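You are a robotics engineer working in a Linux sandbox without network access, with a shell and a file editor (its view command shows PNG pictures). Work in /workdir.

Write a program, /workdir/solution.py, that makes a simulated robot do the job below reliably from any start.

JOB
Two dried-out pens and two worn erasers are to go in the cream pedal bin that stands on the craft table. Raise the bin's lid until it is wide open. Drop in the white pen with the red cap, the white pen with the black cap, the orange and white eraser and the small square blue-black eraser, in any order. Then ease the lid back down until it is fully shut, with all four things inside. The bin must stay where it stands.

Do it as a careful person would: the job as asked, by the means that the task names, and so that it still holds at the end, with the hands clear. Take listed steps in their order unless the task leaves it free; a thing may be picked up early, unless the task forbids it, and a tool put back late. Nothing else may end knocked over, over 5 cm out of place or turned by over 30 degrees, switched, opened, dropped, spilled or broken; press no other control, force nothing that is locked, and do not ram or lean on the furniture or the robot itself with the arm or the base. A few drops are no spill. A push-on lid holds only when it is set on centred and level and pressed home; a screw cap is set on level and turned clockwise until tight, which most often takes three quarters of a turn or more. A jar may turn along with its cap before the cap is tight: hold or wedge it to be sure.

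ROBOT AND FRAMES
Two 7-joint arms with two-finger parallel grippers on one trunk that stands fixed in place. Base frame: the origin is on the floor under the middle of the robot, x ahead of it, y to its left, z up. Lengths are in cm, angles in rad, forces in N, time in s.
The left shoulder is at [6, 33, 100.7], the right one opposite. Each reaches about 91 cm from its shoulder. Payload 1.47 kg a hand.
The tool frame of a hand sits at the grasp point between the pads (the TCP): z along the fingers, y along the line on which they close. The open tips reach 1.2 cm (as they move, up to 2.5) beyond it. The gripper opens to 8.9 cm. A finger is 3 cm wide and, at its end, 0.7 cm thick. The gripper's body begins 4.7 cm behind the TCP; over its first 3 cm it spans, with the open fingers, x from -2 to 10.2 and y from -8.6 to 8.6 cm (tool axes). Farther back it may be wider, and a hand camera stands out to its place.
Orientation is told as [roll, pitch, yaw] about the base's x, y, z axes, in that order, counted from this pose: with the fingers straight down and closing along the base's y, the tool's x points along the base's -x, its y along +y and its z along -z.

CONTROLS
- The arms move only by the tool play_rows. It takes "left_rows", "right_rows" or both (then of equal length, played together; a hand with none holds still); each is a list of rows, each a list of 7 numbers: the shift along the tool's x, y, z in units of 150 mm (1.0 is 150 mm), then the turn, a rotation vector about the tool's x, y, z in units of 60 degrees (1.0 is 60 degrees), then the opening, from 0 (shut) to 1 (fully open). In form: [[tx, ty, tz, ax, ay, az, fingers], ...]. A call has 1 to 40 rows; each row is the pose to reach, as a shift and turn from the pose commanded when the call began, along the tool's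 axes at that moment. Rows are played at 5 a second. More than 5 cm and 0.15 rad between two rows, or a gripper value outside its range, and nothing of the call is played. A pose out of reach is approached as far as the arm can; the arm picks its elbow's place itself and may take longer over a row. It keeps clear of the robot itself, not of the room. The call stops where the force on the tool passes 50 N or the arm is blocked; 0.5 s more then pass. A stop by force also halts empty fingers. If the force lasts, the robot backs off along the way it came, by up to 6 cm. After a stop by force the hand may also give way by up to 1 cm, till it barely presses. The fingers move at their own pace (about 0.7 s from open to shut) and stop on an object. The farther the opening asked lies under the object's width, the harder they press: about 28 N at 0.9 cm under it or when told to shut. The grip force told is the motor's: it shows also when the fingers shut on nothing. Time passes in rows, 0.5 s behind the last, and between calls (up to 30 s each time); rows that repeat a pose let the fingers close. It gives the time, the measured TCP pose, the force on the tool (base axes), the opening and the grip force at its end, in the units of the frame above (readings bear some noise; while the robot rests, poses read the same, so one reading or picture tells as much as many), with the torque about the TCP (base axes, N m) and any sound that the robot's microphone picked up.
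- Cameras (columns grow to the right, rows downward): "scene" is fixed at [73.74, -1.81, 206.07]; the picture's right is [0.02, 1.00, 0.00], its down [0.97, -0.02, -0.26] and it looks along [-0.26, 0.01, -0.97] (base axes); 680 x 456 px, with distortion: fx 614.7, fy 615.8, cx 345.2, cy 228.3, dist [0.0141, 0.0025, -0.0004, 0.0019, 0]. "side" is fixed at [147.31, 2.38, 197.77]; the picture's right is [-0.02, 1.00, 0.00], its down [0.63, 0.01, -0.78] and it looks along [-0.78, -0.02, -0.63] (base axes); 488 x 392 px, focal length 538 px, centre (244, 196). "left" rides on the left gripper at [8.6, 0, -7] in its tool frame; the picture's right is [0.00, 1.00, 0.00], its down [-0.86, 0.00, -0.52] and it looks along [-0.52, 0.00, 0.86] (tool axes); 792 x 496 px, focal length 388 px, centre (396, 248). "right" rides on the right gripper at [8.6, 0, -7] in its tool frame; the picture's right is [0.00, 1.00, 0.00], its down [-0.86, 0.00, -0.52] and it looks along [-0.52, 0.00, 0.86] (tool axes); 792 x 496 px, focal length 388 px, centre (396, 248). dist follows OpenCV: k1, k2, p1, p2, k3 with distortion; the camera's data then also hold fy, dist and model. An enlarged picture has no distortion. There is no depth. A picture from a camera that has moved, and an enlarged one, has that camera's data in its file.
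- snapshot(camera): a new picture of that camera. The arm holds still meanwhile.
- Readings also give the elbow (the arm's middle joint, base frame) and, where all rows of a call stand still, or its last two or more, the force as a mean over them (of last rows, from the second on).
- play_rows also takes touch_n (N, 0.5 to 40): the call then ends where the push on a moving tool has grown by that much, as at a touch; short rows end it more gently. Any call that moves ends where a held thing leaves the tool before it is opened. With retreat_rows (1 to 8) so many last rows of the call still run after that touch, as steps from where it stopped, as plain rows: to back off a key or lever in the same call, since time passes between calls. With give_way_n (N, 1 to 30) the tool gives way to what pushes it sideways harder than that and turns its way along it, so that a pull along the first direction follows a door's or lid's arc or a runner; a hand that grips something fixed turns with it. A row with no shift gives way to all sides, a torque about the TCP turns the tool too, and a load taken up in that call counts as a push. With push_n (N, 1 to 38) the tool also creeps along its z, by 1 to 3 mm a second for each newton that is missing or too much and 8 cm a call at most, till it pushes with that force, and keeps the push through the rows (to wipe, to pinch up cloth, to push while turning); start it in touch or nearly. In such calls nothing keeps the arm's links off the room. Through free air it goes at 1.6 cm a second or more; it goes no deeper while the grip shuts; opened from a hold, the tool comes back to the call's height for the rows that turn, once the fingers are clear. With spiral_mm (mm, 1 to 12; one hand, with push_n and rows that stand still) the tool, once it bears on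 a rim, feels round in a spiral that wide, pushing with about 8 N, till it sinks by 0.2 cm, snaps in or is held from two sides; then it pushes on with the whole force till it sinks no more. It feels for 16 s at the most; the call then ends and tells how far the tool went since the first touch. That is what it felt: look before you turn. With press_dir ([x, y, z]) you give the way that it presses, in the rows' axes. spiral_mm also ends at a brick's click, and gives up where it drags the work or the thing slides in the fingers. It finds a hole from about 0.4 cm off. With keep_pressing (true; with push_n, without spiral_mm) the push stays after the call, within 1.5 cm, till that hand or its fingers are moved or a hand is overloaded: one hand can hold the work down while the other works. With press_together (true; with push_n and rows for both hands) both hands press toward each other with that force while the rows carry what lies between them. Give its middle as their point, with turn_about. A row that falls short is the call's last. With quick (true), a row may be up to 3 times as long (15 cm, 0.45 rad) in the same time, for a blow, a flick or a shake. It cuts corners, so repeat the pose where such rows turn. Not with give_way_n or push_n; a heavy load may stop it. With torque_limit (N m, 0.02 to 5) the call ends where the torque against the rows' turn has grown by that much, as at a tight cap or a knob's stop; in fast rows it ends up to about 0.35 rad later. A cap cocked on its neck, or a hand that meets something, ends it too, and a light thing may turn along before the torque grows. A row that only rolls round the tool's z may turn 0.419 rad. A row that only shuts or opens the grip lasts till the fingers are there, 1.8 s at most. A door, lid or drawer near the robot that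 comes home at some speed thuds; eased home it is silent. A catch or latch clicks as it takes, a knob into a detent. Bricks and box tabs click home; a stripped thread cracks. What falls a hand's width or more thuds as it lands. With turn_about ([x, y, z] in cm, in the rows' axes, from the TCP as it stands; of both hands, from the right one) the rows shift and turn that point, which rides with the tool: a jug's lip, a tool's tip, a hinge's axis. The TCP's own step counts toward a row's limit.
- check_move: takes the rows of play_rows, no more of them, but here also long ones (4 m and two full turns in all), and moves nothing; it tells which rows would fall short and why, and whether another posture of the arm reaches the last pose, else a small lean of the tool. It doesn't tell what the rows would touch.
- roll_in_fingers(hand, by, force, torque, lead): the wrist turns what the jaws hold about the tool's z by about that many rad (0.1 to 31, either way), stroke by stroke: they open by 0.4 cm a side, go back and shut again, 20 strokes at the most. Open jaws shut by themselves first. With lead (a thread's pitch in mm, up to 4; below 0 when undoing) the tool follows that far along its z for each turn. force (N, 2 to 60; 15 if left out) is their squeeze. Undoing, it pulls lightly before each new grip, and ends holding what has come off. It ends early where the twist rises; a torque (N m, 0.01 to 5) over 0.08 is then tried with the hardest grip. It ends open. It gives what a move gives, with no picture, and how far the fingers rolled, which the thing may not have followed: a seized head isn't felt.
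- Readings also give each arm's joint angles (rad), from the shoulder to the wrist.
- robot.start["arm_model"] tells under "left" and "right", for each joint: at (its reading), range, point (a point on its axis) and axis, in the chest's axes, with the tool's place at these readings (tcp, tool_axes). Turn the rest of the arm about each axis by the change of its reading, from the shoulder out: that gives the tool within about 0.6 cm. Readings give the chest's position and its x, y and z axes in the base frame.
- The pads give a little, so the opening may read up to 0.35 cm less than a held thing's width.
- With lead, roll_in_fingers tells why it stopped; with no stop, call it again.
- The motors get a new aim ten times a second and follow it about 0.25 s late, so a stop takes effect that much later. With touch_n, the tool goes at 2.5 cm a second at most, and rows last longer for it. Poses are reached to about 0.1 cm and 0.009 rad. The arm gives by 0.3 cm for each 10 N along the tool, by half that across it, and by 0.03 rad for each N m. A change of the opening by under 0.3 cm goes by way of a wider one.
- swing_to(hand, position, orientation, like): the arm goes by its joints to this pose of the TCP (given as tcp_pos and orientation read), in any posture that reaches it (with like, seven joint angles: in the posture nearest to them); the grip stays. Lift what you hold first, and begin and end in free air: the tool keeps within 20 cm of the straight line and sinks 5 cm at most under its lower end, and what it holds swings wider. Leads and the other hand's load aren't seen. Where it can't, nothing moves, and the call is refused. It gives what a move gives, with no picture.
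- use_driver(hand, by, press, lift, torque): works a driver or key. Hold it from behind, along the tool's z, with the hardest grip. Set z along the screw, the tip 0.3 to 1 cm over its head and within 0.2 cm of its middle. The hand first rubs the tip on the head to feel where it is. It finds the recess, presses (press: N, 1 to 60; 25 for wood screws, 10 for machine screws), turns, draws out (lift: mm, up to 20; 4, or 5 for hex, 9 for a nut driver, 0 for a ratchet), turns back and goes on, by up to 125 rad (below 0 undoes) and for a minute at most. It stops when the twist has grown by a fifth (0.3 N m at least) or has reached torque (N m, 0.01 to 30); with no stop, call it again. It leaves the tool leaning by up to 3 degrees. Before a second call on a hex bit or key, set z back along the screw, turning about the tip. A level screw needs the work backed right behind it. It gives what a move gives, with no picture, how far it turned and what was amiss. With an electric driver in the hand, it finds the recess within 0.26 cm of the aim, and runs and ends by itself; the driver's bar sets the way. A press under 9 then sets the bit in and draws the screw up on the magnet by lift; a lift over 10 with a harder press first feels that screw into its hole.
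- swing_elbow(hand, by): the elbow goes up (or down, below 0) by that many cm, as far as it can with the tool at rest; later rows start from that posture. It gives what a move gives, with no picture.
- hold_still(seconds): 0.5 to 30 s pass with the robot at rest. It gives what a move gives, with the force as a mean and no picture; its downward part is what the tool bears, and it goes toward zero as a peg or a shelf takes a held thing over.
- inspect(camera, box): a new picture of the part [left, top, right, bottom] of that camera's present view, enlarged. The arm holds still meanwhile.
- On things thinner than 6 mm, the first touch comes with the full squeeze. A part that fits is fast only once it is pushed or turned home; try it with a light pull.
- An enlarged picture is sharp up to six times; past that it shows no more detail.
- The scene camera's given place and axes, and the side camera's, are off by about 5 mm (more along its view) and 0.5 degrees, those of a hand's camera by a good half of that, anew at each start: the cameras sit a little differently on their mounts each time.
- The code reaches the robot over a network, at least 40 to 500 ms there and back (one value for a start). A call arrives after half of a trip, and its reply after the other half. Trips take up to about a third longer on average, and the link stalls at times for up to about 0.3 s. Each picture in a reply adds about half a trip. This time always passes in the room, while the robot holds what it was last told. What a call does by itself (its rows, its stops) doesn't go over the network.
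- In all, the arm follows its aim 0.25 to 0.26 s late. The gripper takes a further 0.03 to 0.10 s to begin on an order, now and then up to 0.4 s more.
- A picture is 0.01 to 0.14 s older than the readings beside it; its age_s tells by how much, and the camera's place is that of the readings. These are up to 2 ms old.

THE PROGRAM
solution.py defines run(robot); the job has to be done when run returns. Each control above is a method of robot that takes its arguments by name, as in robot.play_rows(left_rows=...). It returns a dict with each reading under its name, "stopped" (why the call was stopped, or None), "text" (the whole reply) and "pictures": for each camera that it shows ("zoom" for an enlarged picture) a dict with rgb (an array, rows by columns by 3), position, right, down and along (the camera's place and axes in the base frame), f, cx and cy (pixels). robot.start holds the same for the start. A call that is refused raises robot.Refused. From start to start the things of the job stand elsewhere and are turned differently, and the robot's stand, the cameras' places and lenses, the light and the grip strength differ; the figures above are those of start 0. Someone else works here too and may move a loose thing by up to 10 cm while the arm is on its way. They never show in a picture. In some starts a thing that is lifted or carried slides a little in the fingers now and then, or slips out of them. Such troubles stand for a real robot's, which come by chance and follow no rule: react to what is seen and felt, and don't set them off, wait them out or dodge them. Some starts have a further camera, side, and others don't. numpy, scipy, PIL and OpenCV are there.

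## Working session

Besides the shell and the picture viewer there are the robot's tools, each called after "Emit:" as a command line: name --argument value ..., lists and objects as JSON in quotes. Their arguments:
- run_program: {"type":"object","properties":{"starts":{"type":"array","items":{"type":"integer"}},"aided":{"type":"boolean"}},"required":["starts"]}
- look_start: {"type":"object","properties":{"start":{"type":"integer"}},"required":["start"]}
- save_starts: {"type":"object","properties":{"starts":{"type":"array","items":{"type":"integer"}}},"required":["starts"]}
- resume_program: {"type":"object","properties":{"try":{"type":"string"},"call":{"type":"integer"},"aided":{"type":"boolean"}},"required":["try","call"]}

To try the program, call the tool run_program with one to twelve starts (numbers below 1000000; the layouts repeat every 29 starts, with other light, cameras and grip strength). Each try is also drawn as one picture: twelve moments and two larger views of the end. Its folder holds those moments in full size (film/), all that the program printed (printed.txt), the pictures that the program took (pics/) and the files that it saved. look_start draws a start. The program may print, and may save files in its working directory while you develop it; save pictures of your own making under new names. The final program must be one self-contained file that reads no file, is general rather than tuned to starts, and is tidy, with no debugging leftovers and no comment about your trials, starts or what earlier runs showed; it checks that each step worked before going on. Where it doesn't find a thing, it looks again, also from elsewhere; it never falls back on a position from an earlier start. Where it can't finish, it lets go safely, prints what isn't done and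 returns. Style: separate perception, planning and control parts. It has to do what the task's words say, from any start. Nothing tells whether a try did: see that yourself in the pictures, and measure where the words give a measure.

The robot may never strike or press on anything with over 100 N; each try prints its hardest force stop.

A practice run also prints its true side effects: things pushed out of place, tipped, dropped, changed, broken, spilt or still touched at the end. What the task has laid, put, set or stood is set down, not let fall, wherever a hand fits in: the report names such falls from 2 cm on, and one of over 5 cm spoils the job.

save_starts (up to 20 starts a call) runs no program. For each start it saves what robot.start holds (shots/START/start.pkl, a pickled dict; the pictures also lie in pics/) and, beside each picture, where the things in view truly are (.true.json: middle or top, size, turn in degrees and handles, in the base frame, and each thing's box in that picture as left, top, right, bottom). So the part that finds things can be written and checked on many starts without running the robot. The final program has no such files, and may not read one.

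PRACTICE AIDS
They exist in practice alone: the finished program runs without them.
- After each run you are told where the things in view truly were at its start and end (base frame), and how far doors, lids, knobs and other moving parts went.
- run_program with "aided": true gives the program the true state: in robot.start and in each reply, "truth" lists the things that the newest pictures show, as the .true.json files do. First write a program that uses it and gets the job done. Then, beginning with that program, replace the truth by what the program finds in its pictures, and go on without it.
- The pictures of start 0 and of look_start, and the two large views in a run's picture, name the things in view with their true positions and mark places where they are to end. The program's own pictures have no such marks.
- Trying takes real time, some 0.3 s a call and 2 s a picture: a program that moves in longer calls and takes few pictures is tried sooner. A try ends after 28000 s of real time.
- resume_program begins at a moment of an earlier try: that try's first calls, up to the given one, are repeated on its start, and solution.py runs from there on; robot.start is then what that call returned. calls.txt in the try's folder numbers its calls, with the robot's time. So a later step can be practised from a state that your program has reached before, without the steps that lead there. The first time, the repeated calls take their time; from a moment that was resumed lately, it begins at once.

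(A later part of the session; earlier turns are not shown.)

Emit:
run_program --starts '[69,70,71,72,73,74,75,76,77]'

```text
start 69: the program ran to its end; ended at 272 s after 111 calls; force stops 0; side effects: none; picture: runs/021_start69/film.png
truly, at the start (base frame, cm): pedal bin lid middle [55.8, -14.5, 112.3], turned to -0.0 degrees (shut 0.0, open 94.0); eraser middle [46.2, 7.7, 76.6], turned 75.0 degrees; pedal bin middle [55.8, -14.4, 93.2], turned 9.0 degrees; navy eraser block middle [46.5, -45.1, 76.6], turned -165.0 degrees; black fine liner middle [37.1, -29.7, 76.6], turned 0.0 degrees; red fine liner middle [36.0, 21.4, 76.6], turned 0.0 degrees
truly, at the end (base frame, cm): pedal bin lid middle [55.8, -14.5, 112.3], turned to -0.0 degrees (shut 0.0, open 94.0); eraser middle [57.9, -13.5, 79.0], turned 8.0 degrees; pedal bin middle [55.8, -14.4, 93.2], turned 9.0 degrees; navy eraser block middle [56.5, -16.5, 79.0], turned -168.0 degrees; black fine liner middle [58.0, -19.8, 79.0], turned -93.0 degrees; red fine liner middle [57.4, -22.2, 79.0], turned 97.0 degrees
truly, parts that move: pedal bin lid turns from 0 (shut) to 94 (open) degrees: -0 at the start, -0 to 94 on the way, -0 at the end; pedal turns from 0 (shut) to 6 (open) degrees: -0 at the start, -0 to -0 on the way, -0 at the end; stamp cleaner pump slides from 0 (shut) to 6 (open) mm: -0 at the start, -0 to -0 on the way, -0 at the end; heat tool switch slides from 0 (shut) to 8 (open) mm: 0 at the start, 0 to 0 on the way, 0 at the end; stamping platform lid turns from 0 (shut) to 115 (open) degrees: -0.2 at the start, -0.2 to -0.2 on the way, -0.2 at the end; seal press lever turns from 24 (shut) to 0 (open) degrees: 24 at the start, 24 to 24 on the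 way, 24 at the end; tag punch lever turns from 24 (shut) to 0 (open) degrees: 24 at the start, 24 to 24 on the way, 24 at the end
L(58,-23) L(57,-23) BIN 55.95 -14.22 yaw 279.3 (+90: 9.3) n=6 
ARC right c0.9 0>94 t=60 seen 92 
red ca t=74 (35.9 21.4 90 s1.00) 0.2/s1.00 0.2/s1.00 r c1.9/0.0 w1.14 <thud> 
black  t=109 (37.3 -29.6 89 s1.00) 0.4/s1.00 0.3/s1.00 r c1.8/0.0 w1.10 <thud> 
orange t=140 (46.5 7.7 76 s1.00) 0.2/s1.00 0.0/s1.00 r c3.8/2.3 w6.20 <thud> 
blue-b t=177 (46.7 -45.5 15 s0.71) 0.7/s0.91 0.6/s0.83 r c1.3/0.3 w2.80 <thud> <thud> 
ARC right c0.7 94>0 t=252 seen 0 Done: all four things are in the bin and its lid is shut.
cpu 20 t 272

start 70: the program ran to its end; ended at 329 s after 126 calls; force stops 0; side effects: none; picture: runs/021_start70/film.png
truly, at the start (base frame, cm): pedal bin lid middle [54.4, -2.1, 112.3], turned to -0.0 degrees (shut 0.0, open 94.0); eraser middle [46.6, 25.5, 76.6], turned -134.0 degrees; pedal bin middle [54.4, -2.0, 93.2], turned -12.0 degrees; navy eraser block middle [43.1, -38.1, 76.6], turned 33.0 degrees; black fine liner middle [37.1, -29.7, 76.6], turned 0.0 degrees; red fine liner middle [36.0, 21.4, 76.6], turned 0.0 degrees
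truly, at the end (base frame, cm): pedal bin lid middle [54.4, -2.1, 112.3], turned to -0.0 degrees (shut 0.0, open 94.0); eraser middle [56.0, -1.5, 79.0], turned 132.0 degrees; pedal bin middle [54.4, -2.0, 93.2], turned -12.0 degrees; navy eraser block middle [53.6, -2.5, 79.6], turned -64.0 degrees; black fine liner middle [48.3, -0.6, 79.0], turned -16.0 degrees; red fine liner middle [62.8, 0.5, 79.0], turned -160.0 degrees
truly, parts that move: pedal bin lid turns from 0 (shut) to 94 (open) degrees: -0 at the start, -0 to 94 on the way, -0 at the end; pedal turns from 0 (shut) to 6 (open) degrees: -0 at the start, -0 to -0 on the way, -0 at the end; heat tool switch slides from 0 (shut) to 8 (open) mm: 0 at the start, 0 to 0 on the way, 0 at the end; stamp cleaner pump slides from 0 (shut) to 6 (open) mm: -0 at the start, -0 to -0 on the way, -0 at the end; stamping platform lid turns from 0 (shut) to 115 (open) degrees: -0.2 at the start, -0.2 to -0.2 on the way, -0.2 at the end
L(52,-10) L(53,-10) BIN 54.32 -1.91 yaw 257.8 (+90: -12.2) n=6 
ARC left c0.8 0>94 t=69 seen 95 
red ca t=82 (36.0 21.4 90 s1.00) 0.3/s1.00 0.2/s1.00 r c1.6/0.0 w1.13 <thud> 
black  t=118 (37.2 -29.3 89 s1.00) 0.2/s1.00 0.2/s1.00 r c2.1/0.0 w1.11 <thud> 
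orange t=150 (46.6 25.6 -134 s1.00) 0.4/s1.00 0.5/s0.99 l c2.4/0.0 w2.21 <thud> 
blue-b t=207 (43.1 -38.2 33 s0.70) 0.1/s0.83 0.2/s0.62 r c1.9/0.3 w2.82 <thud> <thud> 
ARC left c0.5 94>0 t=313 seen 0 Done: all four things are in the bin and its lid is shut.
cpu 24 t 329

start 71: the program ran to its end; ended at 319 s after 137 calls; force stops 0; side effects: none; picture: runs/021_start71/film.png
truly, at the start (base frame, cm): pedal bin lid middle [49.8, -0.9, 112.3], turned to -0.0 degrees (shut 0.0, open 94.0); eraser middle [43.7, 31.2, 76.6], turned -63.0 degrees; pedal bin middle [49.8, -1.0, 93.2], turned -173.0 degrees; navy eraser block middle [35.5, -36.4, 76.6], turned 89.0 degrees; black fine liner middle [32.1, -24.7, 76.6], turned 0.0 degrees; red fine liner middle [31.0, 26.4, 76.6], turned 0.0 degrees
truly, at the end (base frame, cm): pedal bin lid middle [49.8, -0.9, 112.3], turned to -0.0 degrees (shut 0.0, open 94.0); eraser middle [55.8, 3.5, 79.0], turned 35.0 degrees; pedal bin middle [49.8, -1.0, 93.2], turned -173.0 degrees; navy eraser block middle [49.7, 0.1, 79.0], turned 109.0 degrees; black fine liner middle [48.5, 7.3, 79.0], turned 98.0 degrees; red fine liner middle [46.9, -5.3, 79.0], turned 9.0 degrees
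truly, parts that move: pedal bin lid turns from 0 (shut) to 94 (open) degrees: -0 at the start, -0 to 94 on the way, -0 at the end; pedal turns from 0 (shut) to 6 (open) degrees: -0 at the start, -0 to -0 on the way, -0 at the end; heat tool switch slides from 0 (shut) to 8 (open) mm: 0 at the start, 0 to 0 on the way, 0 at the end; stamping platform lid turns from 0 (shut) to 115 (open) degrees: -0.2 at the start, -0.2 to -0.2 on the way, -0.2 at the end; stamp cleaner pump slides from 0 (shut) to 6 (open) mm: -0 at the start, -0 to -0 on the way, -0 at the end
L(49,7) L(49,7) BIN 49.70 -1.07 yaw 96.5 (+90: -173.5) n=6 
ARC right c0.7 0>94 t=79 seen 95 
red ca t=97 (30.8 26.7 90 s1.00) 0.2/s1.00 0.3/s0.99 r c2.7/0.0 w1.12 <thud> 
black  t=131 (32.0 -24.3 89 s1.00) 0.2/s0.78 0.3/s0.62 l c3.2/1.2 w1.24 NOTRAVEL left True <thud> 
orange t=176 (44.2 31.1 -61 s1.00) 0.5/s0.99 0.5/s0.98 l c1.8/0.0 w2.19 <thud> 
blue-b t=206 (35.4 -36.5 -1 s0.68) 0.4/s0.91 0.4/s0.89 r c2.6/0.3 w2.81 <thud> <thud> 
ARC right c0.5 94>0 t=306 seen 0 Done: all four things are in the bin and its lid is shut.
cpu 26 t 319

start 72: the program ran to its end; ended at 353 s after 172 calls; force stops 0; side effects: none; picture: runs/021_start72/film.png
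truly, at the start (base frame, cm): pedal bin lid middle [59.2, -6.4, 112.3], turned to -0.0 degrees (shut 0.0, open 94.0); eraser middle [40.4, 21.8, 76.6], turned 9.0 degrees; pedal bin middle [59.1, -6.4, 93.2], turned 95.0 degrees; navy eraser block middle [60.2, -31.8, 76.6], turned 90.0 degrees; black fine liner middle [42.1, -19.7, 76.6], turned 0.0 degrees; red fine liner middle [41.0, 31.4, 76.6], turned 0.0 degrees
truly, at the end (base frame, cm): pedal bin lid middle [59.2, -6.4, 112.3], turned to -0.0 degrees (shut 0.0, open 94.0); eraser middle [54.4, -4.5, 79.0], turned 67.0 degrees; pedal bin middle [59.1, -6.4, 93.2], turned 95.0 degrees; navy eraser block middle [60.3, -5.7, 79.0], turned -141.0 degrees; black fine liner middle [51.5, -3.5, 79.0], turned -29.0 degrees; red fine liner middle [67.3, -8.2, 79.0], turned -14.0 degrees
truly, parts that move: pedal bin lid turns from 0 (shut) to 94 (open) degrees: -0 at the start, -0 to 94 on the way, -0 at the end; pedal turns from 0 (shut) to 6 (open) degrees: -0 at the start, -0 to -0 on the way, -0 at the end; stamping platform lid turns from 0 (shut) to 115 (open) degrees: -0.2 at the start, -0.2 to -0.2 on the way, -0.2 at the end; heat tool switch slides from 0 (shut) to 8 (open) mm: 0 at the start, 0 to 0 on the way, 0 at the end; stamp cleaner pump slides from 0 (shut) to 6 (open) mm: -0 at the start, -0 to -0 on the way, -0 at the end
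L(67,-6) L(67,-6) BIN 58.98 -6.51 yaw 5.0 (+90: 95.0) n=6 
ARC left c1.0 0>94 t=81 seen 93 
red ca t=94 (40.8 31.4 90 s1.00) 0.5/s0.84 0.6/s0.68 l c4.1/0.3 w1.14 <thud> 
black  t=144 (42.3 -19.2 89 s1.00) 0.3/s1.00 0.4/s1.00 r c4.1/0.3 w1.12 <thud> 
orange t=193 (40.4 21.7 7 s1.00) 0.2/s0.94 0.1/s0.90 l c4.6/1.5 w6.37 <thud> 
blue-b t=244 (60.2 -32.0 0 s0.95) 0.3/s0.92 0.4/s0.87 r c4.2/0.0 w2.79 <thud> <thud> 
ARC left c0.9 94>0 t=338 seen 0 Done: all four things are in the bin and its lid is shut.
cpu 20 t 353

start 73: the program ran to its end; ended at 348 s after 157 calls; force stops 0; side effects: none; picture: runs/021_start73/film.png
truly, at the start (base frame, cm): pedal bin lid middle [58.8, 2.4, 112.3], turned to -0.0 degrees (shut 0.0, open 94.0); eraser middle [40.7, 22.2, 76.6], turned -1.0 degrees; pedal bin middle [58.7, 2.4, 93.2], turned 83.0 degrees; navy eraser block middle [51.0, -23.7, 76.6], turned 94.0 degrees; black fine liner middle [42.1, -19.7, 76.6], turned 0.0 degrees; red fine liner middle [41.0, 31.4, 76.6], turned 0.0 degrees
truly, at the end (base frame, cm): pedal bin lid middle [58.8, 2.4, 112.3], turned to -0.0 degrees (shut 0.0, open 94.0); eraser middle [61.9, 3.9, 79.7], turned 58.0 degrees; pedal bin middle [58.7, 2.4, 93.2], turned 83.0 degrees; navy eraser block middle [50.4, 7.4, 79.0], turned -69.0 degrees; black fine liner middle [67.0, 0.2, 79.0], turned -11.0 degrees; red fine liner middle [64.2, 2.3, 79.0], turned -170.0 degrees
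truly, parts that move: pedal bin lid turns from 0 (shut) to 94 (open) degrees: -0 at the start, -0 to 94 on the way, -0 at the end; pedal turns from 0 (shut) to 6 (open) degrees: -0 at the start, -0 to -0 on the way, -0 at the end; stamp cleaner pump slides from 0 (shut) to 6 (open) mm: -0 at the start, -0 to -0 on the way, -0 at the end; seal press lever turns from 24 (shut) to 0 (open) degrees: 24 at the start, 24 to 24 on the way, 24 at the end; stamping platform lid turns from 0 (shut) to 115 (open) degrees: -0.2 at the start, -0.2 to -0.2 on the way, -0.2 at the end; heat tool switch slides from 0 (shut) to 8 (open) mm: 0 at the start, 0 to 0 on the way, 0 at the end
L(67,1) L(67,1) BIN 58.62 2.32 yaw 353.0 (+90: 83.0) n=6 
ARC right c1.0 0>94 t=103 seen 94 
red ca t=119 (41.1 31.8 90 s1.00) 0.2/s1.00 0.2/s0.83 l c4.4/0.3 w1.11 <thud> 
black  t=158 (42.1 -19.2 90 s1.00) 0.3/s1.00 0.4/s1.00 r c3.2/0.0 w1.10 <thud> 
orange t=202 (40.9 22.2 1 s1.00) 0.4/s0.98 0.3/s0.97 l c6.1/1.2 w6.33 <thud> 
blue-b t=246 (50.9 -23.7 4 s0.89) 0.1/s0.70 0.1/s0.76 r c3.1/0.0 w2.80 <thud> <thud> 
ARC right c0.7 94>0 t=334 seen 0 Done: all four things are in the bin and its lid is shut.
cpu 19 t 348

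start 74: the program ran to its end; ended at 281 s after 120 calls; force stops 0; side effects: none; picture: runs/021_start74/film.png
truly, at the start (base frame, cm): pedal bin lid middle [64.9, -5.0, 112.3], turned to -0.0 degrees (shut 0.0, open 94.0); eraser middle [46.6, 8.8, 76.6], turned 153.0 degrees; pedal bin middle [65.0, -5.0, 93.2], turned -90.0 degrees; navy eraser block middle [45.0, -13.6, 76.6], turned -72.0 degrees; black fine liner middle [47.1, -24.7, 76.6], turned 0.0 degrees; red fine liner middle [46.0, 26.4, 76.6], turned 0.0 degrees
truly, at the end (base frame, cm): pedal bin lid middle [64.9, -5.0, 112.3], turned to -0.0 degrees (shut 0.0, open 94.0); eraser middle [62.9, -4.3, 79.0], turned 69.0 degrees; pedal bin middle [65.0, -5.0, 93.2], turned -90.0 degrees; navy eraser block middle [68.3, -7.5, 79.0], turned 161.0 degrees; black fine liner middle [66.2, -2.2, 79.0], turned -16.0 degrees; red fine liner middle [65.0, -10.4, 79.0], turned -124.0 degrees
truly, parts that move: pedal bin lid turns from 0 (shut) to 94 (open) degrees: -0 at the start, -0 to 94 on the way, -0 at the end; pedal turns from 0 (shut) to 6 (open) degrees: -0 at the start, -0 to -0 on the way, -0 at the end; heat tool switch slides from 0 (shut) to 8 (open) mm: 0 at the start, 0 to 0 on the way, 0 at the end; stamp cleaner pump slides from 0 (shut) to 6 (open) mm: -0 at the start, -0 to -0 on the way, -0 at the end
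L(57,-5) L(57,-5) BIN 65.19 -4.99 yaw 180.6 (+90: -89.4) n=6 
ARC right c7.5 0>94 t=66 seen 94 
red ca t=82 (46.3 26.2 90 s1.00) 0.8/s1.00 0.7/s1.00 r c2.2/0.3 w1.12 <thud> 
black  t=115 (47.2 -24.3 90 s1.00) 0.3/s1.00 0.3/s0.87 r c2.2/0.0 w1.12 <thud> 
orange t=146 (46.7 8.9 148 s0.97) 0.2/s1.00 0.2/s1.00 r c1.6/0.0 w2.21 <thud> 
blue-b t=179 (45.0 -13.8 18 s0.86) 0.2/s0.76 0.1/s0.76 l c2.9/0.0 w2.81 <thud> <thud> 
ARC right c7.2 94>0 t=270 seen 0 Done: all four things are in the bin and its lid is shut.
cpu 21 t 281

start 75: the program ran to its end; ended at 410 s after 146 calls; force stops 0; side effects: none; picture: runs/021_start75/film.png
truly, at the start (base frame, cm): pedal bin lid middle [59.9, -30.0, 112.3], turned to -0.0 degrees (shut 0.0, open 94.0); eraser middle [63.5, -13.4, 76.6], turned 17.0 degrees; pedal bin middle [60.0, -30.0, 93.2], turned -90.0 degrees; navy eraser block middle [47.1, -51.5, 76.6], turned 123.0 degrees; black fine liner middle [42.1, -49.7, 76.6], turned 0.0 degrees; red fine liner middle [41.0, 1.4, 76.6], turned 0.0 degrees; pedal middle [45.0, -30.0, 79.9], turned to -0.0 degrees (shut 0.0, open 6.0)
truly, at the end (base frame, cm): pedal bin lid middle [59.9, -30.0, 112.3], turned to -0.0 degrees (shut 0.0, open 94.0); eraser middle [59.1, -31.3, 79.6], turned -80.0 degrees; pedal bin middle [60.0, -30.0, 93.2], turned -90.0 degrees; navy eraser block middle [54.0, -30.9, 79.0], turned -38.0 degrees
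truly, parts that move: pedal bin lid turns from 0 (shut) to 94 (open) degrees: -0 at the start, -0 to 94 on the way, -0 at the end; pedal turns from 0 (shut) to 6 (open) degrees: -0 at the start, -0 to -0 on the way, -0 at the end; heat tool switch slides from 0 (shut) to 8 (open) mm: 0 at the start, 0 to 0 on the way, 0 at the end; stamping platform lid turns from 0 (shut) to 115 (open) degrees: -0.2 at the start, -0.2 to -0.2 on the way, -0.2 at the end; stamp cleaner pump slides from 0 (shut) to 6 (open) mm: -0 at the start, -0 to -0 on the way, -0 at the end
L(52,-30) L(52,-30) BIN 60.17 -29.61 yaw 181.0 (+90: -89.0) n=6 
ARC right c4.8 0>94 t=62 seen 94 
red ca t=77 (40.6 2.3 90 s0.98) 0.6/s1.00 0.6/s1.00 r c1.4/0.0 w1.12 <thud> 
black  t=115 (41.9 -49.2 89 s1.00) 0.2/s1.00 0.4/s0.99 r c3.1/1.5 w1.23 <thud> 
orange t=153 (64.0 -13.1 16 s0.77) 0.7/s0.97 l c14.6/1.5 NOGRIP 
orange t=179 (63.5 -13.5 18 s0.97) 0.4/s0.92 0.2/s0.86 r c14.4/3.8 w6.28 NOTRAVEL right True NOTRAVEL right True NOTRAVEL right True NOTRAVEL right True NOTRAVEL right False NOTRAVEL right False NOTRAVEL right False NOTRAVEL right False NOTIN [ 64. -13.  76.] AFAR 
orange t=240 (64.4 -12.1 20 s0.99) (63.6 -13.3 18 s1.00) (63.6 -13.3 17 s0.98) r c10.5/1.5 w6.19 <thud> 
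blue-b t=286 (47.1 -51.2 33 s0.90) 0.5/s0.73 0.5/s0.79 r c4.0/0.3 w2.81 <thud> 
ARC right c3.9 94>0 t=398 seen 0 Done: all four things are in the bin and its lid is shut.
cpu 29 t 409

start 76: the program ran to its end; ended at 439 s after 198 calls; force stops 0; side effects: none; picture: runs/021_start76/film.png
truly, at the start (base frame, cm): pedal bin lid middle [48.4, -0.9, 112.3], turned to -0.0 degrees (shut 0.0, open 94.0); eraser middle [47.6, 40.0, 76.6], turned -116.0 degrees; pedal bin middle [48.4, -0.8, 93.2], turned -8.0 degrees; navy eraser block middle [41.8, -42.5, 76.6], turned 84.0 degrees; black fine liner middle [37.1, -24.7, 76.6], turned 0.0 degrees; red fine liner middle [36.0, 26.4, 76.6], turned 0.0 degrees
truly, at the end (base frame, cm): pedal bin lid middle [48.4, -0.9, 112.3], turned to -0.0 degrees (shut 0.0, open 94.0); eraser middle [43.5, 5.4, 79.0], turned 172.0 degrees; pedal bin middle [48.4, -0.8, 93.2], turned -8.0 degrees; navy eraser block middle [48.5, -1.9, 79.0], turned 119.0 degrees
truly, parts that move: pedal bin lid turns from 0 (shut) to 94 (open) degrees: -0 at the start, -0 to 94 on the way, -0 at the end; pedal turns from 0 (shut) to 6 (open) degrees: -0 at the start, -0 to -0 on the way, -0 at the end; stamping platform lid turns from 0 (shut) to 115 (open) degrees: -0.2 at the start, -0.2 to -0.2 on the way, -0.2 at the end; heat tool switch slides from 0 (shut) to 8 (open) mm: 0 at the start, 0 to 0 on the way, 0 at the end; stamp cleaner pump slides from 0 (shut) to 6 (open) mm: -0 at the start, -0 to -0 on the way, -0 at the end; seal press lever turns from 24 (shut) to 0 (open) degrees: 24 at the start, 24 to 24 on the way, 24 at the end
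L(48,-9) L(47,-9) BIN 48.27 -0.74 yaw 261.9 (+90: -8.1) n=6 
ARC left c0.9 0>94 t=70 seen 94 
red ca t=83 (36.1 26.7 90 s1.00) 0.3/s0.95 0.3/s0.89 l c3.0/0.0 w1.09 <thud> 
black  t=122 (37.4 -24.1 89 s0.98) 0.5/s0.92 0.5/s0.93 r c1.5/0.0 w1.11 <thud> 
orange t=163 (47.8 40.1 -116 s1.00) 0.3/s1.00 0.3/s0.99 l c2.7/0.0 w2.20 
  NOTARR t=187 left stopped in row 9 (left hand): the held thing left the tool; the commanded pose is now the measured one [10.  38.5 -2.8] [-0.7, 0.5, 0.9] w0.00 <thud> NOTRAVEL left True NOTIN [57. 35. 76.] AFAR 
orange t=190 (53.1 38.4 -113 s0.85) (53.0 36.9 -112 s0.87) (53.0 37.0 -113 s0.82) l c7.3/1.5 NOGRIP 
orange t=206 (53.0 37.0 -113 s0.82) 0.3/s0.81 0.3/s0.73 l c12.9/1.2 w2.15 NOTIN [53. 37. 76.] AFAR 
orange t=243 (54.0 41.3 -110 s0.95) (53.9 39.3 -108 s0.81) l c9.1/0.3 NOGRIP 
orange t=261 (53.9 39.3 -108 s0.81) 0.4/s0.90 0.2/s0.83 l c16.8/2.8 w2.25 <thud> 
blue-b t=296 (41.2 -40.5 -7 s0.87) (41.6 -42.6 -6 s0.93) (41.6 -42.5 -5 s0.88) r c1.5/0.0 w2.84 
  NOTARR t=333 right stopped in row 11 (right hand): the held thing left the tool; the commanded pose is now the measured one [  0.5 -23.1   1. ] [1.6, 1.9, -1.1] w0.01 <thud> NOTRAVEL right True NOTIN [ 48. -26.  76.] AFAR 
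blue-b t=338 (48.3 -32.5 74 s0.56) 
  NOTARR t=349 right None [ 0.1 -0.5  0. ] [0.0, 0.5, 0.1] w0.01 (48.7 -33.9 75 s0.91) (48.7 -33.9 74 s0.93) r c1.6/0.0 w2.80 <thud> <thud> 
ARC left c0.6 94>0 t=426 seen 0 Done: all four things are in the bin and its lid is shut.
cpu 38 t 439

start 77: the program ran to its end; ended at 348 s after 117 calls; force stops 0; side effects: none; picture: runs/021_start77/film.png
truly, at the start (base frame, cm): pedal bin lid middle [58.3, 7.2, 112.3], turned to -0.0 degrees (shut 0.0, open 94.0); eraser middle [67.9, 23.6, 76.6], turned 175.0 degrees; pedal bin middle [58.3, 7.1, 93.2], turned 178.0 degrees; navy eraser block middle [65.8, -30.3, 76.6], turned 62.0 degrees; black fine liner middle [57.1, -14.7, 76.6], turned 0.0 degrees; red fine liner middle [56.0, 36.4, 76.6], turned 0.0 degrees
truly, at the end (base frame, cm): pedal bin lid middle [58.3, 7.2, 112.3], turned to -0.0 degrees (shut 0.0, open 94.0); eraser middle [67.9, 23.6, 76.6], turned 175.0 degrees; pedal bin middle [58.3, 7.1, 93.2], turned 178.0 degrees; navy eraser block middle [60.4, 7.5, 79.7], turned 177.0 degrees; black fine liner middle [63.2, 6.4, 79.0], turned -91.0 degrees; red fine liner middle [57.0, 3.9, 79.0], turned 57.0 degrees
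truly, parts that move: pedal bin lid turns from 0 (shut) to 94 (open) degrees: -0 at the start, -0 to 94 on the way, -0 at the end; pedal turns from 0 (shut) to 6 (open) degrees: -0 at the start, -0 to -0 on the way, -0 at the end; stamping platform lid turns from 0 (shut) to 115 (open) degrees: -0.2 at the start, -0.2 to -0.2 on the way, -0.2 at the end; heat tool switch slides from 0 (shut) to 8 (open) mm: 0 at the start, 0 to 0 on the way, 0 at the end; stamp cleaner pump slides from 0 (shut) to 6 (open) mm: -0 at the start, -0 to -0 on the way, -0 at the end; seal press lever turns from 24 (shut) to 0 (open) degrees: 24 at the start, 24 to 24 on the way, 24 at the end
L(60,16) L(59,16) BIN 58.34 6.99 yaw 87.5 (+90: 177.5) n=6 
ARC right c0.9 0>94 t=95 seen 93 
red ca t=117 (56.3 36.8 90 s1.00) 0.4/s1.00 0.3/s0.97 l c2.2/0.3 w1.12 <thud> 
black  t=158 (57.5 -14.0 90 s0.86) 0.5/s0.79 0.6/s0.79 r c4.2/0.3 w1.13 <thud> 
orange t=213 (67.2 23.9 171 s0.81) NOPLAN plan_pick 
orange t=213 (67.2 23.9 171 s0.81) NOPLAN plan_pick 
orange t=213 (67.2 23.9 171 s0.81) NOPLAN plan_pick 
orange t=213 (67.2 23.9 171 s0.81) NOPLAN plan_pick 
orange t=213 (67.2 23.9 171 s0.81) NOPLAN plan_pick 
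orange t=213 (67.2 23.9 171 s0.81) NOPLAN plan_pick 
orange t=213 (67.2 23.9 171 s0.81) NOPLAN plan_pick 
orange t=213 (67.2 23.9 171 s0.81) NOPLAN plan_pick 
blue-b t=213 (66.2 -30.1 63 s0.88) 0.5/s0.91 0.5/s0.80 r c2.8/0.0 w2.80 <thud> 
orange t=258 (67.2 23.9 171 s0.81) NOPLAN plan_pick 
orange t=258 (67.2 23.9 171 s0.81) NOPLAN plan_pick 
orange t=258 (67.2 23.9 171 s0.81) NOPLAN plan_pick 
orange t=258 (67.2 23.9 171 s0.81) NOPLAN plan_pick 
orange t=258 (67.2 23.9 171 s0.81) NOPLAN plan_pick 
orange t=258 (67.2 23.9 171 s0.81) NOPLAN plan_pick 
orange t=258 (67.2 23.9 171 s0.81) NOPLAN plan_pick 
orange t=258 (67.2 23.9 171 s0.81) NOPLAN plan_pick <thud> 
ARC right c0.8 94>0 t=328 seen 0 Not done: the orange and white eraser is not in the bin.
cpu 22 t 346
```

```bash
cd /workdir/dev && python tr.py 021_start75 021_start76 021_start77 && grep -n "" ../runs/021_start76/calls.txt | sed -n '95,125p' | cut -c1-150
```

```text
021_start75 [(0, 0, 'si'), (1, 0, 'sc'), (2, 0, 'le'), (3, 0, 'ri'), (4, 12, 'ri'), (5, 16, 'ri'), (6, 77, 'sc'), (7, 88, 'ri'), (8, 91, 'ri'), (9, 124, 'ri'), (10, 127, 'ri'), (11, 177, 'le'), (12, 198, 'ri'), (13, 201, 'ri'), (14, 240, 'si'), (15, 240, 'sc'), (16, 258, 'ri'), (17, 261, 'ri'), (18, 310, 'ri'), (19, 313, 'ri'), (20, 351, 'sc'), (21, 409, 'sc')]
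021_start76 [(0, 0, 'si'), (1, 0, 'sc'), (2, 0, 'le'), (3, 0, 'ri'), (4, 9, 'ri'), (5, 14, 'ri'), (6, 83, 'sc'), (7, 93, 'le'), (8, 95, 'le'), (9, 141, 'ri'), (10, 143, 'ri'), (11, 173, 'le'), (12, 176, 'le'), (13, 190, 'si'), (14, 190, 'sc'), (15, 202, 'le'), (16, 204, 'le'), (17, 215, 'le'), (18, 218, 'le'), (19, 243, 'si'), (20, 243, 'sc'), (21, 260, 'le'), (22, 269, 'le'), (23, 271, 'le'), (24, 319, 'ri'), (25, 321, 'ri'), (26, 338, 'si'), (27, 338, 'sc'), (28, 353, 'ri'), (29, 355, 'ri'), (30, 382, 'sc'), (31, 439, 'sc')]
021_start77 [(0, 0, 'si'), (1, 0, 'sc'), (2, 0, 'le'), (3, 0, 'ri'), (4, 20, 'le'), (5, 26, 'le'), (6, 117, 'sc'), (7, 126, 'le'), (8, 129, 'le'), (9, 181, 'ri'), (10, 184, 'ri'), (11, 227, 'ri'), (12, 230, 'ri'), (13, 275, 'sc'), (14, 346, 'sc')]
95:95 217.5 s play_rows
96:96 217.6 s snapshot
97:97 218.8 s play_rows
98:98 221.8 s play_rows
99:99 223.8 s play_rows
100:100 226.8 s play_rows
101:101 227.6 s play_rows
102:102 236.2 s play_rows
103:103 236.9 s play_rows
104:104 238.0 s swing_elbow
105:105 241.6 s play_rows
106:106 242.6 s swing_elbow
107:107 242.7 s snapshot
108:108 242.8 s snapshot
109:109 248.2 s play_rows
110:110 249.2 s swing_elbow
111:111 252.4 s play_rows
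112:112 253.5 s swing_elbow
113:113 258.0 s play_rows
114:114 259.0 s swing_elbow
115:115 260.4 s play_rows
116:116 260.4 s snapshot
117:117 261.4 s play_rows
118:118 263.5 s play_rows
119:119 265.0 s play_rows
120:120 266.0 s swing_elbow
121:121 267.9 s play_rows
122:122 268.9 s swing_elbow
123:123 269.0 s snapshot
124:124 271.2 s play_rows
125:125 271.3 s snapshot
```

```bash
cd /workdir && ls && wc -l src/*.py dev/*.py && cat mk.sh && cat src/a_head.py src/b1_view.py
```

```text
dev
mk.sh
mont.py
pics
runs
shots
solution.py
src
start0
tab.py
view
   170 src/a_head.py
   114 src/b1_view.py
   150 src/b2_bin.py
   258 src/b3_things.py
   151 src/c_kin.py
   313 src/d_plan.py
   223 src/e_plan2.py
   116 src/f_ctl.py
   317 src/g_job.py
    15 dev/cam.py
    21 dev/data.py
    15 dev/dump.py
    11 dev/ik1.py
   118 dev/job_aided.py
    15 dev/job_sw.py
   766 dev/k1.py
    25 dev/kin0.py
    69 dev/l0.py
    43 dev/lib.py
    44 dev/lib0.py
    17 dev/m1.py
    13 dev/m2.py
    14 dev/ov.py
    14 dev/ov2.py
    28 dev/ov3.py
   925 dev/sol_aided_v1.py
    17 dev/t2.py
    11 dev/t3.py
     7 dev/t4.py
    12 dev/t_b1.py
    40 dev/t_b2.py
    16 dev/t_b3.py
    10 dev/t_b4.py
    15 dev/t_c1.py
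    26 dev/t_c2.py
    17 dev/t_cl.py
    12 dev/t_l1.py
    24 dev/t_lid.py
    20 dev/t_t1.py
    27 dev/t_t2.py
    15 dev/t_t3.py
    11 dev/t_t3s.py
    14 dev/t_t4.py
     9 dev/t_x.py
    27 dev/tr.py
    48 dev/trace.py
  4343 total
cd /workdir
cat src/[a-g]*.py > solution.py
if [ "$1" = dev ]; then cat dev/trace.py >> solution.py; fi
if [ -n "$2" ]; then cat $2 >> solution.py; fi
python -c "import ast;ast.parse(open('solution.py').read())"; python -m pyflakes solution.py 2>/dev/null; wc -l solution.py
"""Raise a pedal bin's lid, drop two pens and two erasers in, and ease the lid shut.

The file has four parts: what is known of the scene, perception, planning and control.
Lengths are in cm and angles in rad, in the robot's base frame unless said otherwise.
"""
from dataclasses import dataclass, replace
from itertools import product

import cv2
import numpy as np
from scipy.spatial.transform import Rotation

# ======================================================================================
# The scene: geometry helpers, the hands, the bin and the things that go into it
# ======================================================================================

UP = np.array([0.0, 0.0, 1.0])
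HANDS = ("left", "right")
FINGERS_DOWN = np.diag([-1.0, 1.0, -1.0])
FULL_OPENING = 8.87
FINGER_HALF_WIDTH = 1.5
FINGER_THICKNESS = 0.7
HAND_CAMERA_PLACE = np.array([8.6, 0.0, -7.0])
HAND_CAMERA_ALONG = np.array([-0.518, 0.0, 0.855])

TABLE_Z = 76.0
BIN_RADIUS = 12.5
RIM_Z = TABLE_Z + 34.9
LID_HEIGHT = 4.6
LID_OPEN = np.radians(94.0)
TAB_END = 14.7            # from the bin's axis
TAB_HALF_WIDTH = 4.0
TAB_THICKNESS = 0.6
TAB_RISE = 0.2            # of the tab's middle over the hinge
PEDAL_END = 17.5
PEDAL_HALF_WIDTH = 5.0
PEDAL_Z = TABLE_Z + 4.4


class Trouble(Exception):
    """A step could not be done."""


def unit(v):
    v = np.asarray(v, float)
    return v / np.linalg.norm(v, axis=-1, keepdims=True)


def turn(vector):
    """Rotation matrix (or a stack of them) of a rotation vector."""
    return Rotation.from_rotvec(vector).as_matrix()


def turn_vector(matrix):
    return Rotation.from_matrix(matrix).as_rotvec()


def wrapped(angle, period=2 * np.pi):
    return (angle + period / 2) % period - period / 2


def heading(angle):
    """Level unit vector(s) at this angle from the base's x."""
    angle = np.asarray(angle, float)
    return np.stack([np.cos(angle), np.sin(angle), np.zeros_like(angle)], -1)


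def tool_axes(z, x):
    """Tool orientation with its z along `z` and its x as near to `x` as can be."""
    z = unit(z)
    x = unit(x - z * np.dot(x, z))
    return np.column_stack([x, np.cross(z, x), z])


def tip_reach(opening):
    """How far the finger tips stand beyond the TCP; they swing on 5.5 cm links."""
    return np.sqrt(5.5 ** 2 - (opening / 2 - 0.89) ** 2) - 3.0


@dataclass(frozen=True)
class Bin:
    """Where the bin stands, which way its tab points and how far its lid is raised."""
    x: float
    y: float
    yaw: float
    lid: float = 0.0

    @property
    def foot(self):
        return np.array([self.x, self.y, TABLE_Z])

    @property
    def axes(self):
        """Columns: toward the tab, along the hinge, up."""
        return turn(UP * self.yaw)

    @property
    def hinge(self):
        return np.array([self.x, self.y, RIM_Z]) - BIN_RADIUS * heading(self.yaw)

    def lid_axes(self, angle=None):
        """Columns: from the hinge to the tab, along the hinge, out of the lid's top."""
        angle = self.lid if angle is None else angle
        return self.axes @ turn([0.0, -angle, 0.0])


@dataclass(frozen=True)
class Kind:
    """A thing of the job: its size, and its coloured stretches along its length."""
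    name: str
    length: float
    width: float
    height: float
    parts: tuple          # (colour, from, to), measured from the middle
    odds: float = 1.0     # of its lying so

    @property
    def is_pen(self):
        return self.length > FULL_OPENING

    @property
    def is_block(self):
        return len(self.parts) == 1

    @property
    def symmetry(self):
        """The least turn after which it looks the same."""
        return 2 * np.pi if not self.is_block else np.pi / 2 if self.length == self.width else np.pi

    def on_edge(self):
        return self if self.is_pen else replace(self, width=self.height, height=self.width, odds=0.8)


KINDS = (
    Kind("pen with the red cap", 13.6, 1.15, 1.15, (("white", -6.8, 3.4), ("red", 3.4, 6.8))),
    Kind("pen with the black cap", 13.6, 1.15, 1.15, (("white", -6.8, 3.4), ("black", 3.4, 6.8))),
    Kind("orange and white eraser", 6.2, 2.2, 1.2, (("orange", -3.1, 0.8), ("white", 0.8, 3.1))),
    Kind("blue-black eraser", 2.8, 2.8, 1.2, (("black", -1.4, 1.4),)),
)


@dataclass(frozen=True, eq=False)
class Thing:
    """A thing as it was seen lying on the table."""
    kind: Kind
    x: float
    y: float
    yaw: float
    score: float
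    clutter: np.ndarray   # rows of x, y on other things round it

    @property
    def middle(self):
        return np.array([self.x, self.y, TABLE_Z + self.kind.height / 2])

    def distance(self, other):
        return np.hypot(self.x - other.x, self.y - other.y)

    def covers(self, other):
        """Whether the two take up some of the same place."""
        mine, theirs = self.spheres(), other.spheres()
        return np.linalg.norm(mine[:, None, :2] - theirs[:, :2], axis=-1).min() < 1.3

    def spheres(self):
        """Rows of x, y, z, radius that enclose it."""
        kind = self.kind
        count = int(np.ceil(kind.length / 2.3))
        along = (np.arange(count) + 0.5) / count * kind.length - kind.length / 2
        centres = self.middle + along[:, None] * heading(self.yaw)
        return np.column_stack([centres, np.full(count, np.hypot(kind.width, kind.length / count) / 2)])


# ======================================================================================
# Perception: pictures, and finding the bin and the things in them
# ======================================================================================

class View:
    """One picture and its camera. `robot` holds rows of x, y, z, radius that may block the sight."""

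    def __init__(self, picture, robot):
        self.position = np.array(picture["position"], float)
        self.axes = np.column_stack([picture["right"], picture["down"], picture["along"]])
        self.focal = np.array([picture["f"], picture.get("fy", picture["f"])])
        self.centre = np.array([picture["cx"], picture["cy"]]) - 0.5
        self.distortion = picture.get("dist", np.zeros(5))
        self.colour = np.log(picture["rgb"].astype(np.float32) + 4.0)
        self.open = self._past(robot)

    def _past(self, spheres):
        """One where a pixel's line of sight passes all the spheres, else zero."""
        height, width = self.colour.shape[:2]
        pixels = np.stack(np.meshgrid(np.arange(1.5, width, 4), np.arange(1.5, height, 4)), -1)
        sights = unit(np.dstack([(pixels - self.centre) / self.focal, np.ones(pixels.shape[:2])]))
        centres = (spheres[:, :3] - self.position) @ self.axes
        tangents = (centres ** 2).sum(1) - (spheres[:, 3] + 0.4) ** 2
        blocked = (sights @ centres[tangents > 0].T > np.sqrt(tangents[tangents > 0])).any(-1)
        return cv2.resize((~blocked).astype(np.float32), (width, height))

    def project(self, points):
        """Pixels (column, row) of the points; far outside for points that the camera doesn't face."""
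        local = (points - self.position) @ self.axes
        x, y = (local[..., i] / np.maximum(local[..., 2], 1e-3) for i in (0, 1))
        k1, k2, p1, p2, k3 = self.distortion
        square = x * x + y * y
        swell = 1 + square * (k1 + square * (k2 + square * k3))
        lens = np.stack([x * swell + 2 * p1 * x * y + p2 * (square + 2 * x * x),
                         y * swell + 2 * p2 * x * y + p1 * (square + 2 * y * y)], -1)
        return np.where((square < 4.0)[..., None], lens * self.focal + self.centre, -1e3)

    def scale(self, point):
        """Pixels to the cm at this point."""
        return self.focal[0] / np.linalg.norm(point - self.position)

    def open_past(self, bodies):
        """Like `open`, but also zero on these convex bodies, each given by its corners."""
        mask = self.open.copy()
        for corners in bodies:
            local = (corners - self.position) @ self.axes
            ahead, behind = local[local[:, 2] > 2.0], local[local[:, 2] <= 2.0, None]
            if len(ahead):
                cuts = behind + (ahead - behind) * (2.0 - behind[..., 2:]) / (ahead - behind)[..., 2:]
                local = np.vstack([ahead, cuts.reshape(-1, 3)])
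                pixels = local[:, :2] / local[:, 2:] * self.focal + self.centre
                cv2.fillConvexPoly(mask, cv2.convexHull(pixels.round().astype(np.int32)), 0.0)
        return mask

    def slopes(self, blur):
        """The colours' change to the right and downward over about `blur` pixels."""
        smooth = cv2.GaussianBlur(self.colour, (0, 0), blur)
        gain = 2.5 * np.hypot(blur, 0.8) / 8
        return [cv2.Sobel(smooth, -1, dx, 1 - dx, scale=gain) for dx in (1, 0)]


def read(image, pixels):
    """The image's values at these pixels; zero outside it."""
    flat = pixels.reshape(-1, 2).astype(np.float32)
    padded = np.resize(flat, (len(flat) // 1000 + 1, 1000, 2))
    values = cv2.remap(image, padded, None, cv2.INTER_LINEAR).reshape(-1, *image.shape[2:])
    return values[:len(flat)].reshape(pixels.shape[:-1] + image.shape[2:])


def grid(xs, ys, z):
    """Points (len(xs), len(ys), 3) on a level plane."""
    return np.stack(np.meshgrid(xs, ys, [z], indexing="ij"), -1)[:, :, 0]


def edge_fit(view, slopes, points, along, outward=None):
    """How well the picture has edges at these points that run `along`: -1 to 1, and 0 where unseen.

    With `outward`, the picture also has to turn lighter that way."""
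    pixels = view.project(points)
    run = unit(view.project(points + 0.1 * along) - pixels + 1e-9)
    across = run[..., ::-1] * [1, -1]
    right, down = (read(slope, pixels) for slope in slopes)
    over, beside = (right * way[..., :1] + down * way[..., 1:] for way in (across, run))
    if outward is None:
        over, beside = (over ** 2).mean(-1), (beside ** 2).mean(-1)
        size = np.sqrt(over + beside) + 1e-6
        return (over - beside) / size / (size + 0.25)
    side = np.sign(((view.project(points + 0.1 * outward) - pixels) * across).sum(-1))
    over, beside = side * over.mean(-1), beside.mean(-1)
    size = np.hypot(over, beside) + 1e-6
    return over * np.abs(over) / size / (size + 0.5)


# An open finger's outline as the hand's camera sees it: from, to and outward, in the tool's axes.
FINGER_OUTLINE = np.array([((1.42, 5.28, 1.05), (1.42, 5.28, 0.0), (0, 1, 0)),
                           ((1.42, 5.38, -0.4), (1.42, 5.38, -1.6), (0, 1, 0)),
                           ((1.42, 4.8, 1.1), (1.42, 5.2, 1.1), (0, 0, 1)),
                           ((1.1, 4.52, 1.1), (-1.1, 4.52, 1.1), (0, 0, 1)),
                           ((-1.53, 4.52, 0.7), (-1.53, 4.52, -0.5), (-1, 0, 0))])


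def camera_error(view, position, axes):
    """How far a hand's camera sits from its given place, in the tool's axes, as its open fingers show."""
    begin, end, outward = np.repeat(np.vstack([FINGER_OUTLINE, FINGER_OUTLINE * [1, -1, 1]]), 6, 0).transpose(1, 0, 2)
    points = begin + np.resize(np.linspace(0, 1, 6), (len(begin), 1)) * (end - begin)
    error = np.zeros(3)
    for step, count, blur in ((0.1, 9, 2.5), (0.025, 5, 1.0)):
        errors = error + step * np.array(list(product(range(-count, count + 1), repeat=3)))
        fit = edge_fit(view, view.slopes(blur), position + (points - errors[:, None]) @ axes.T,
                       unit(end - begin) @ axes.T, outward @ axes.T).mean(1)
        error = errors[fit.argmax()]
    return error if fit.max() > 0.3 else np.zeros(3)
```

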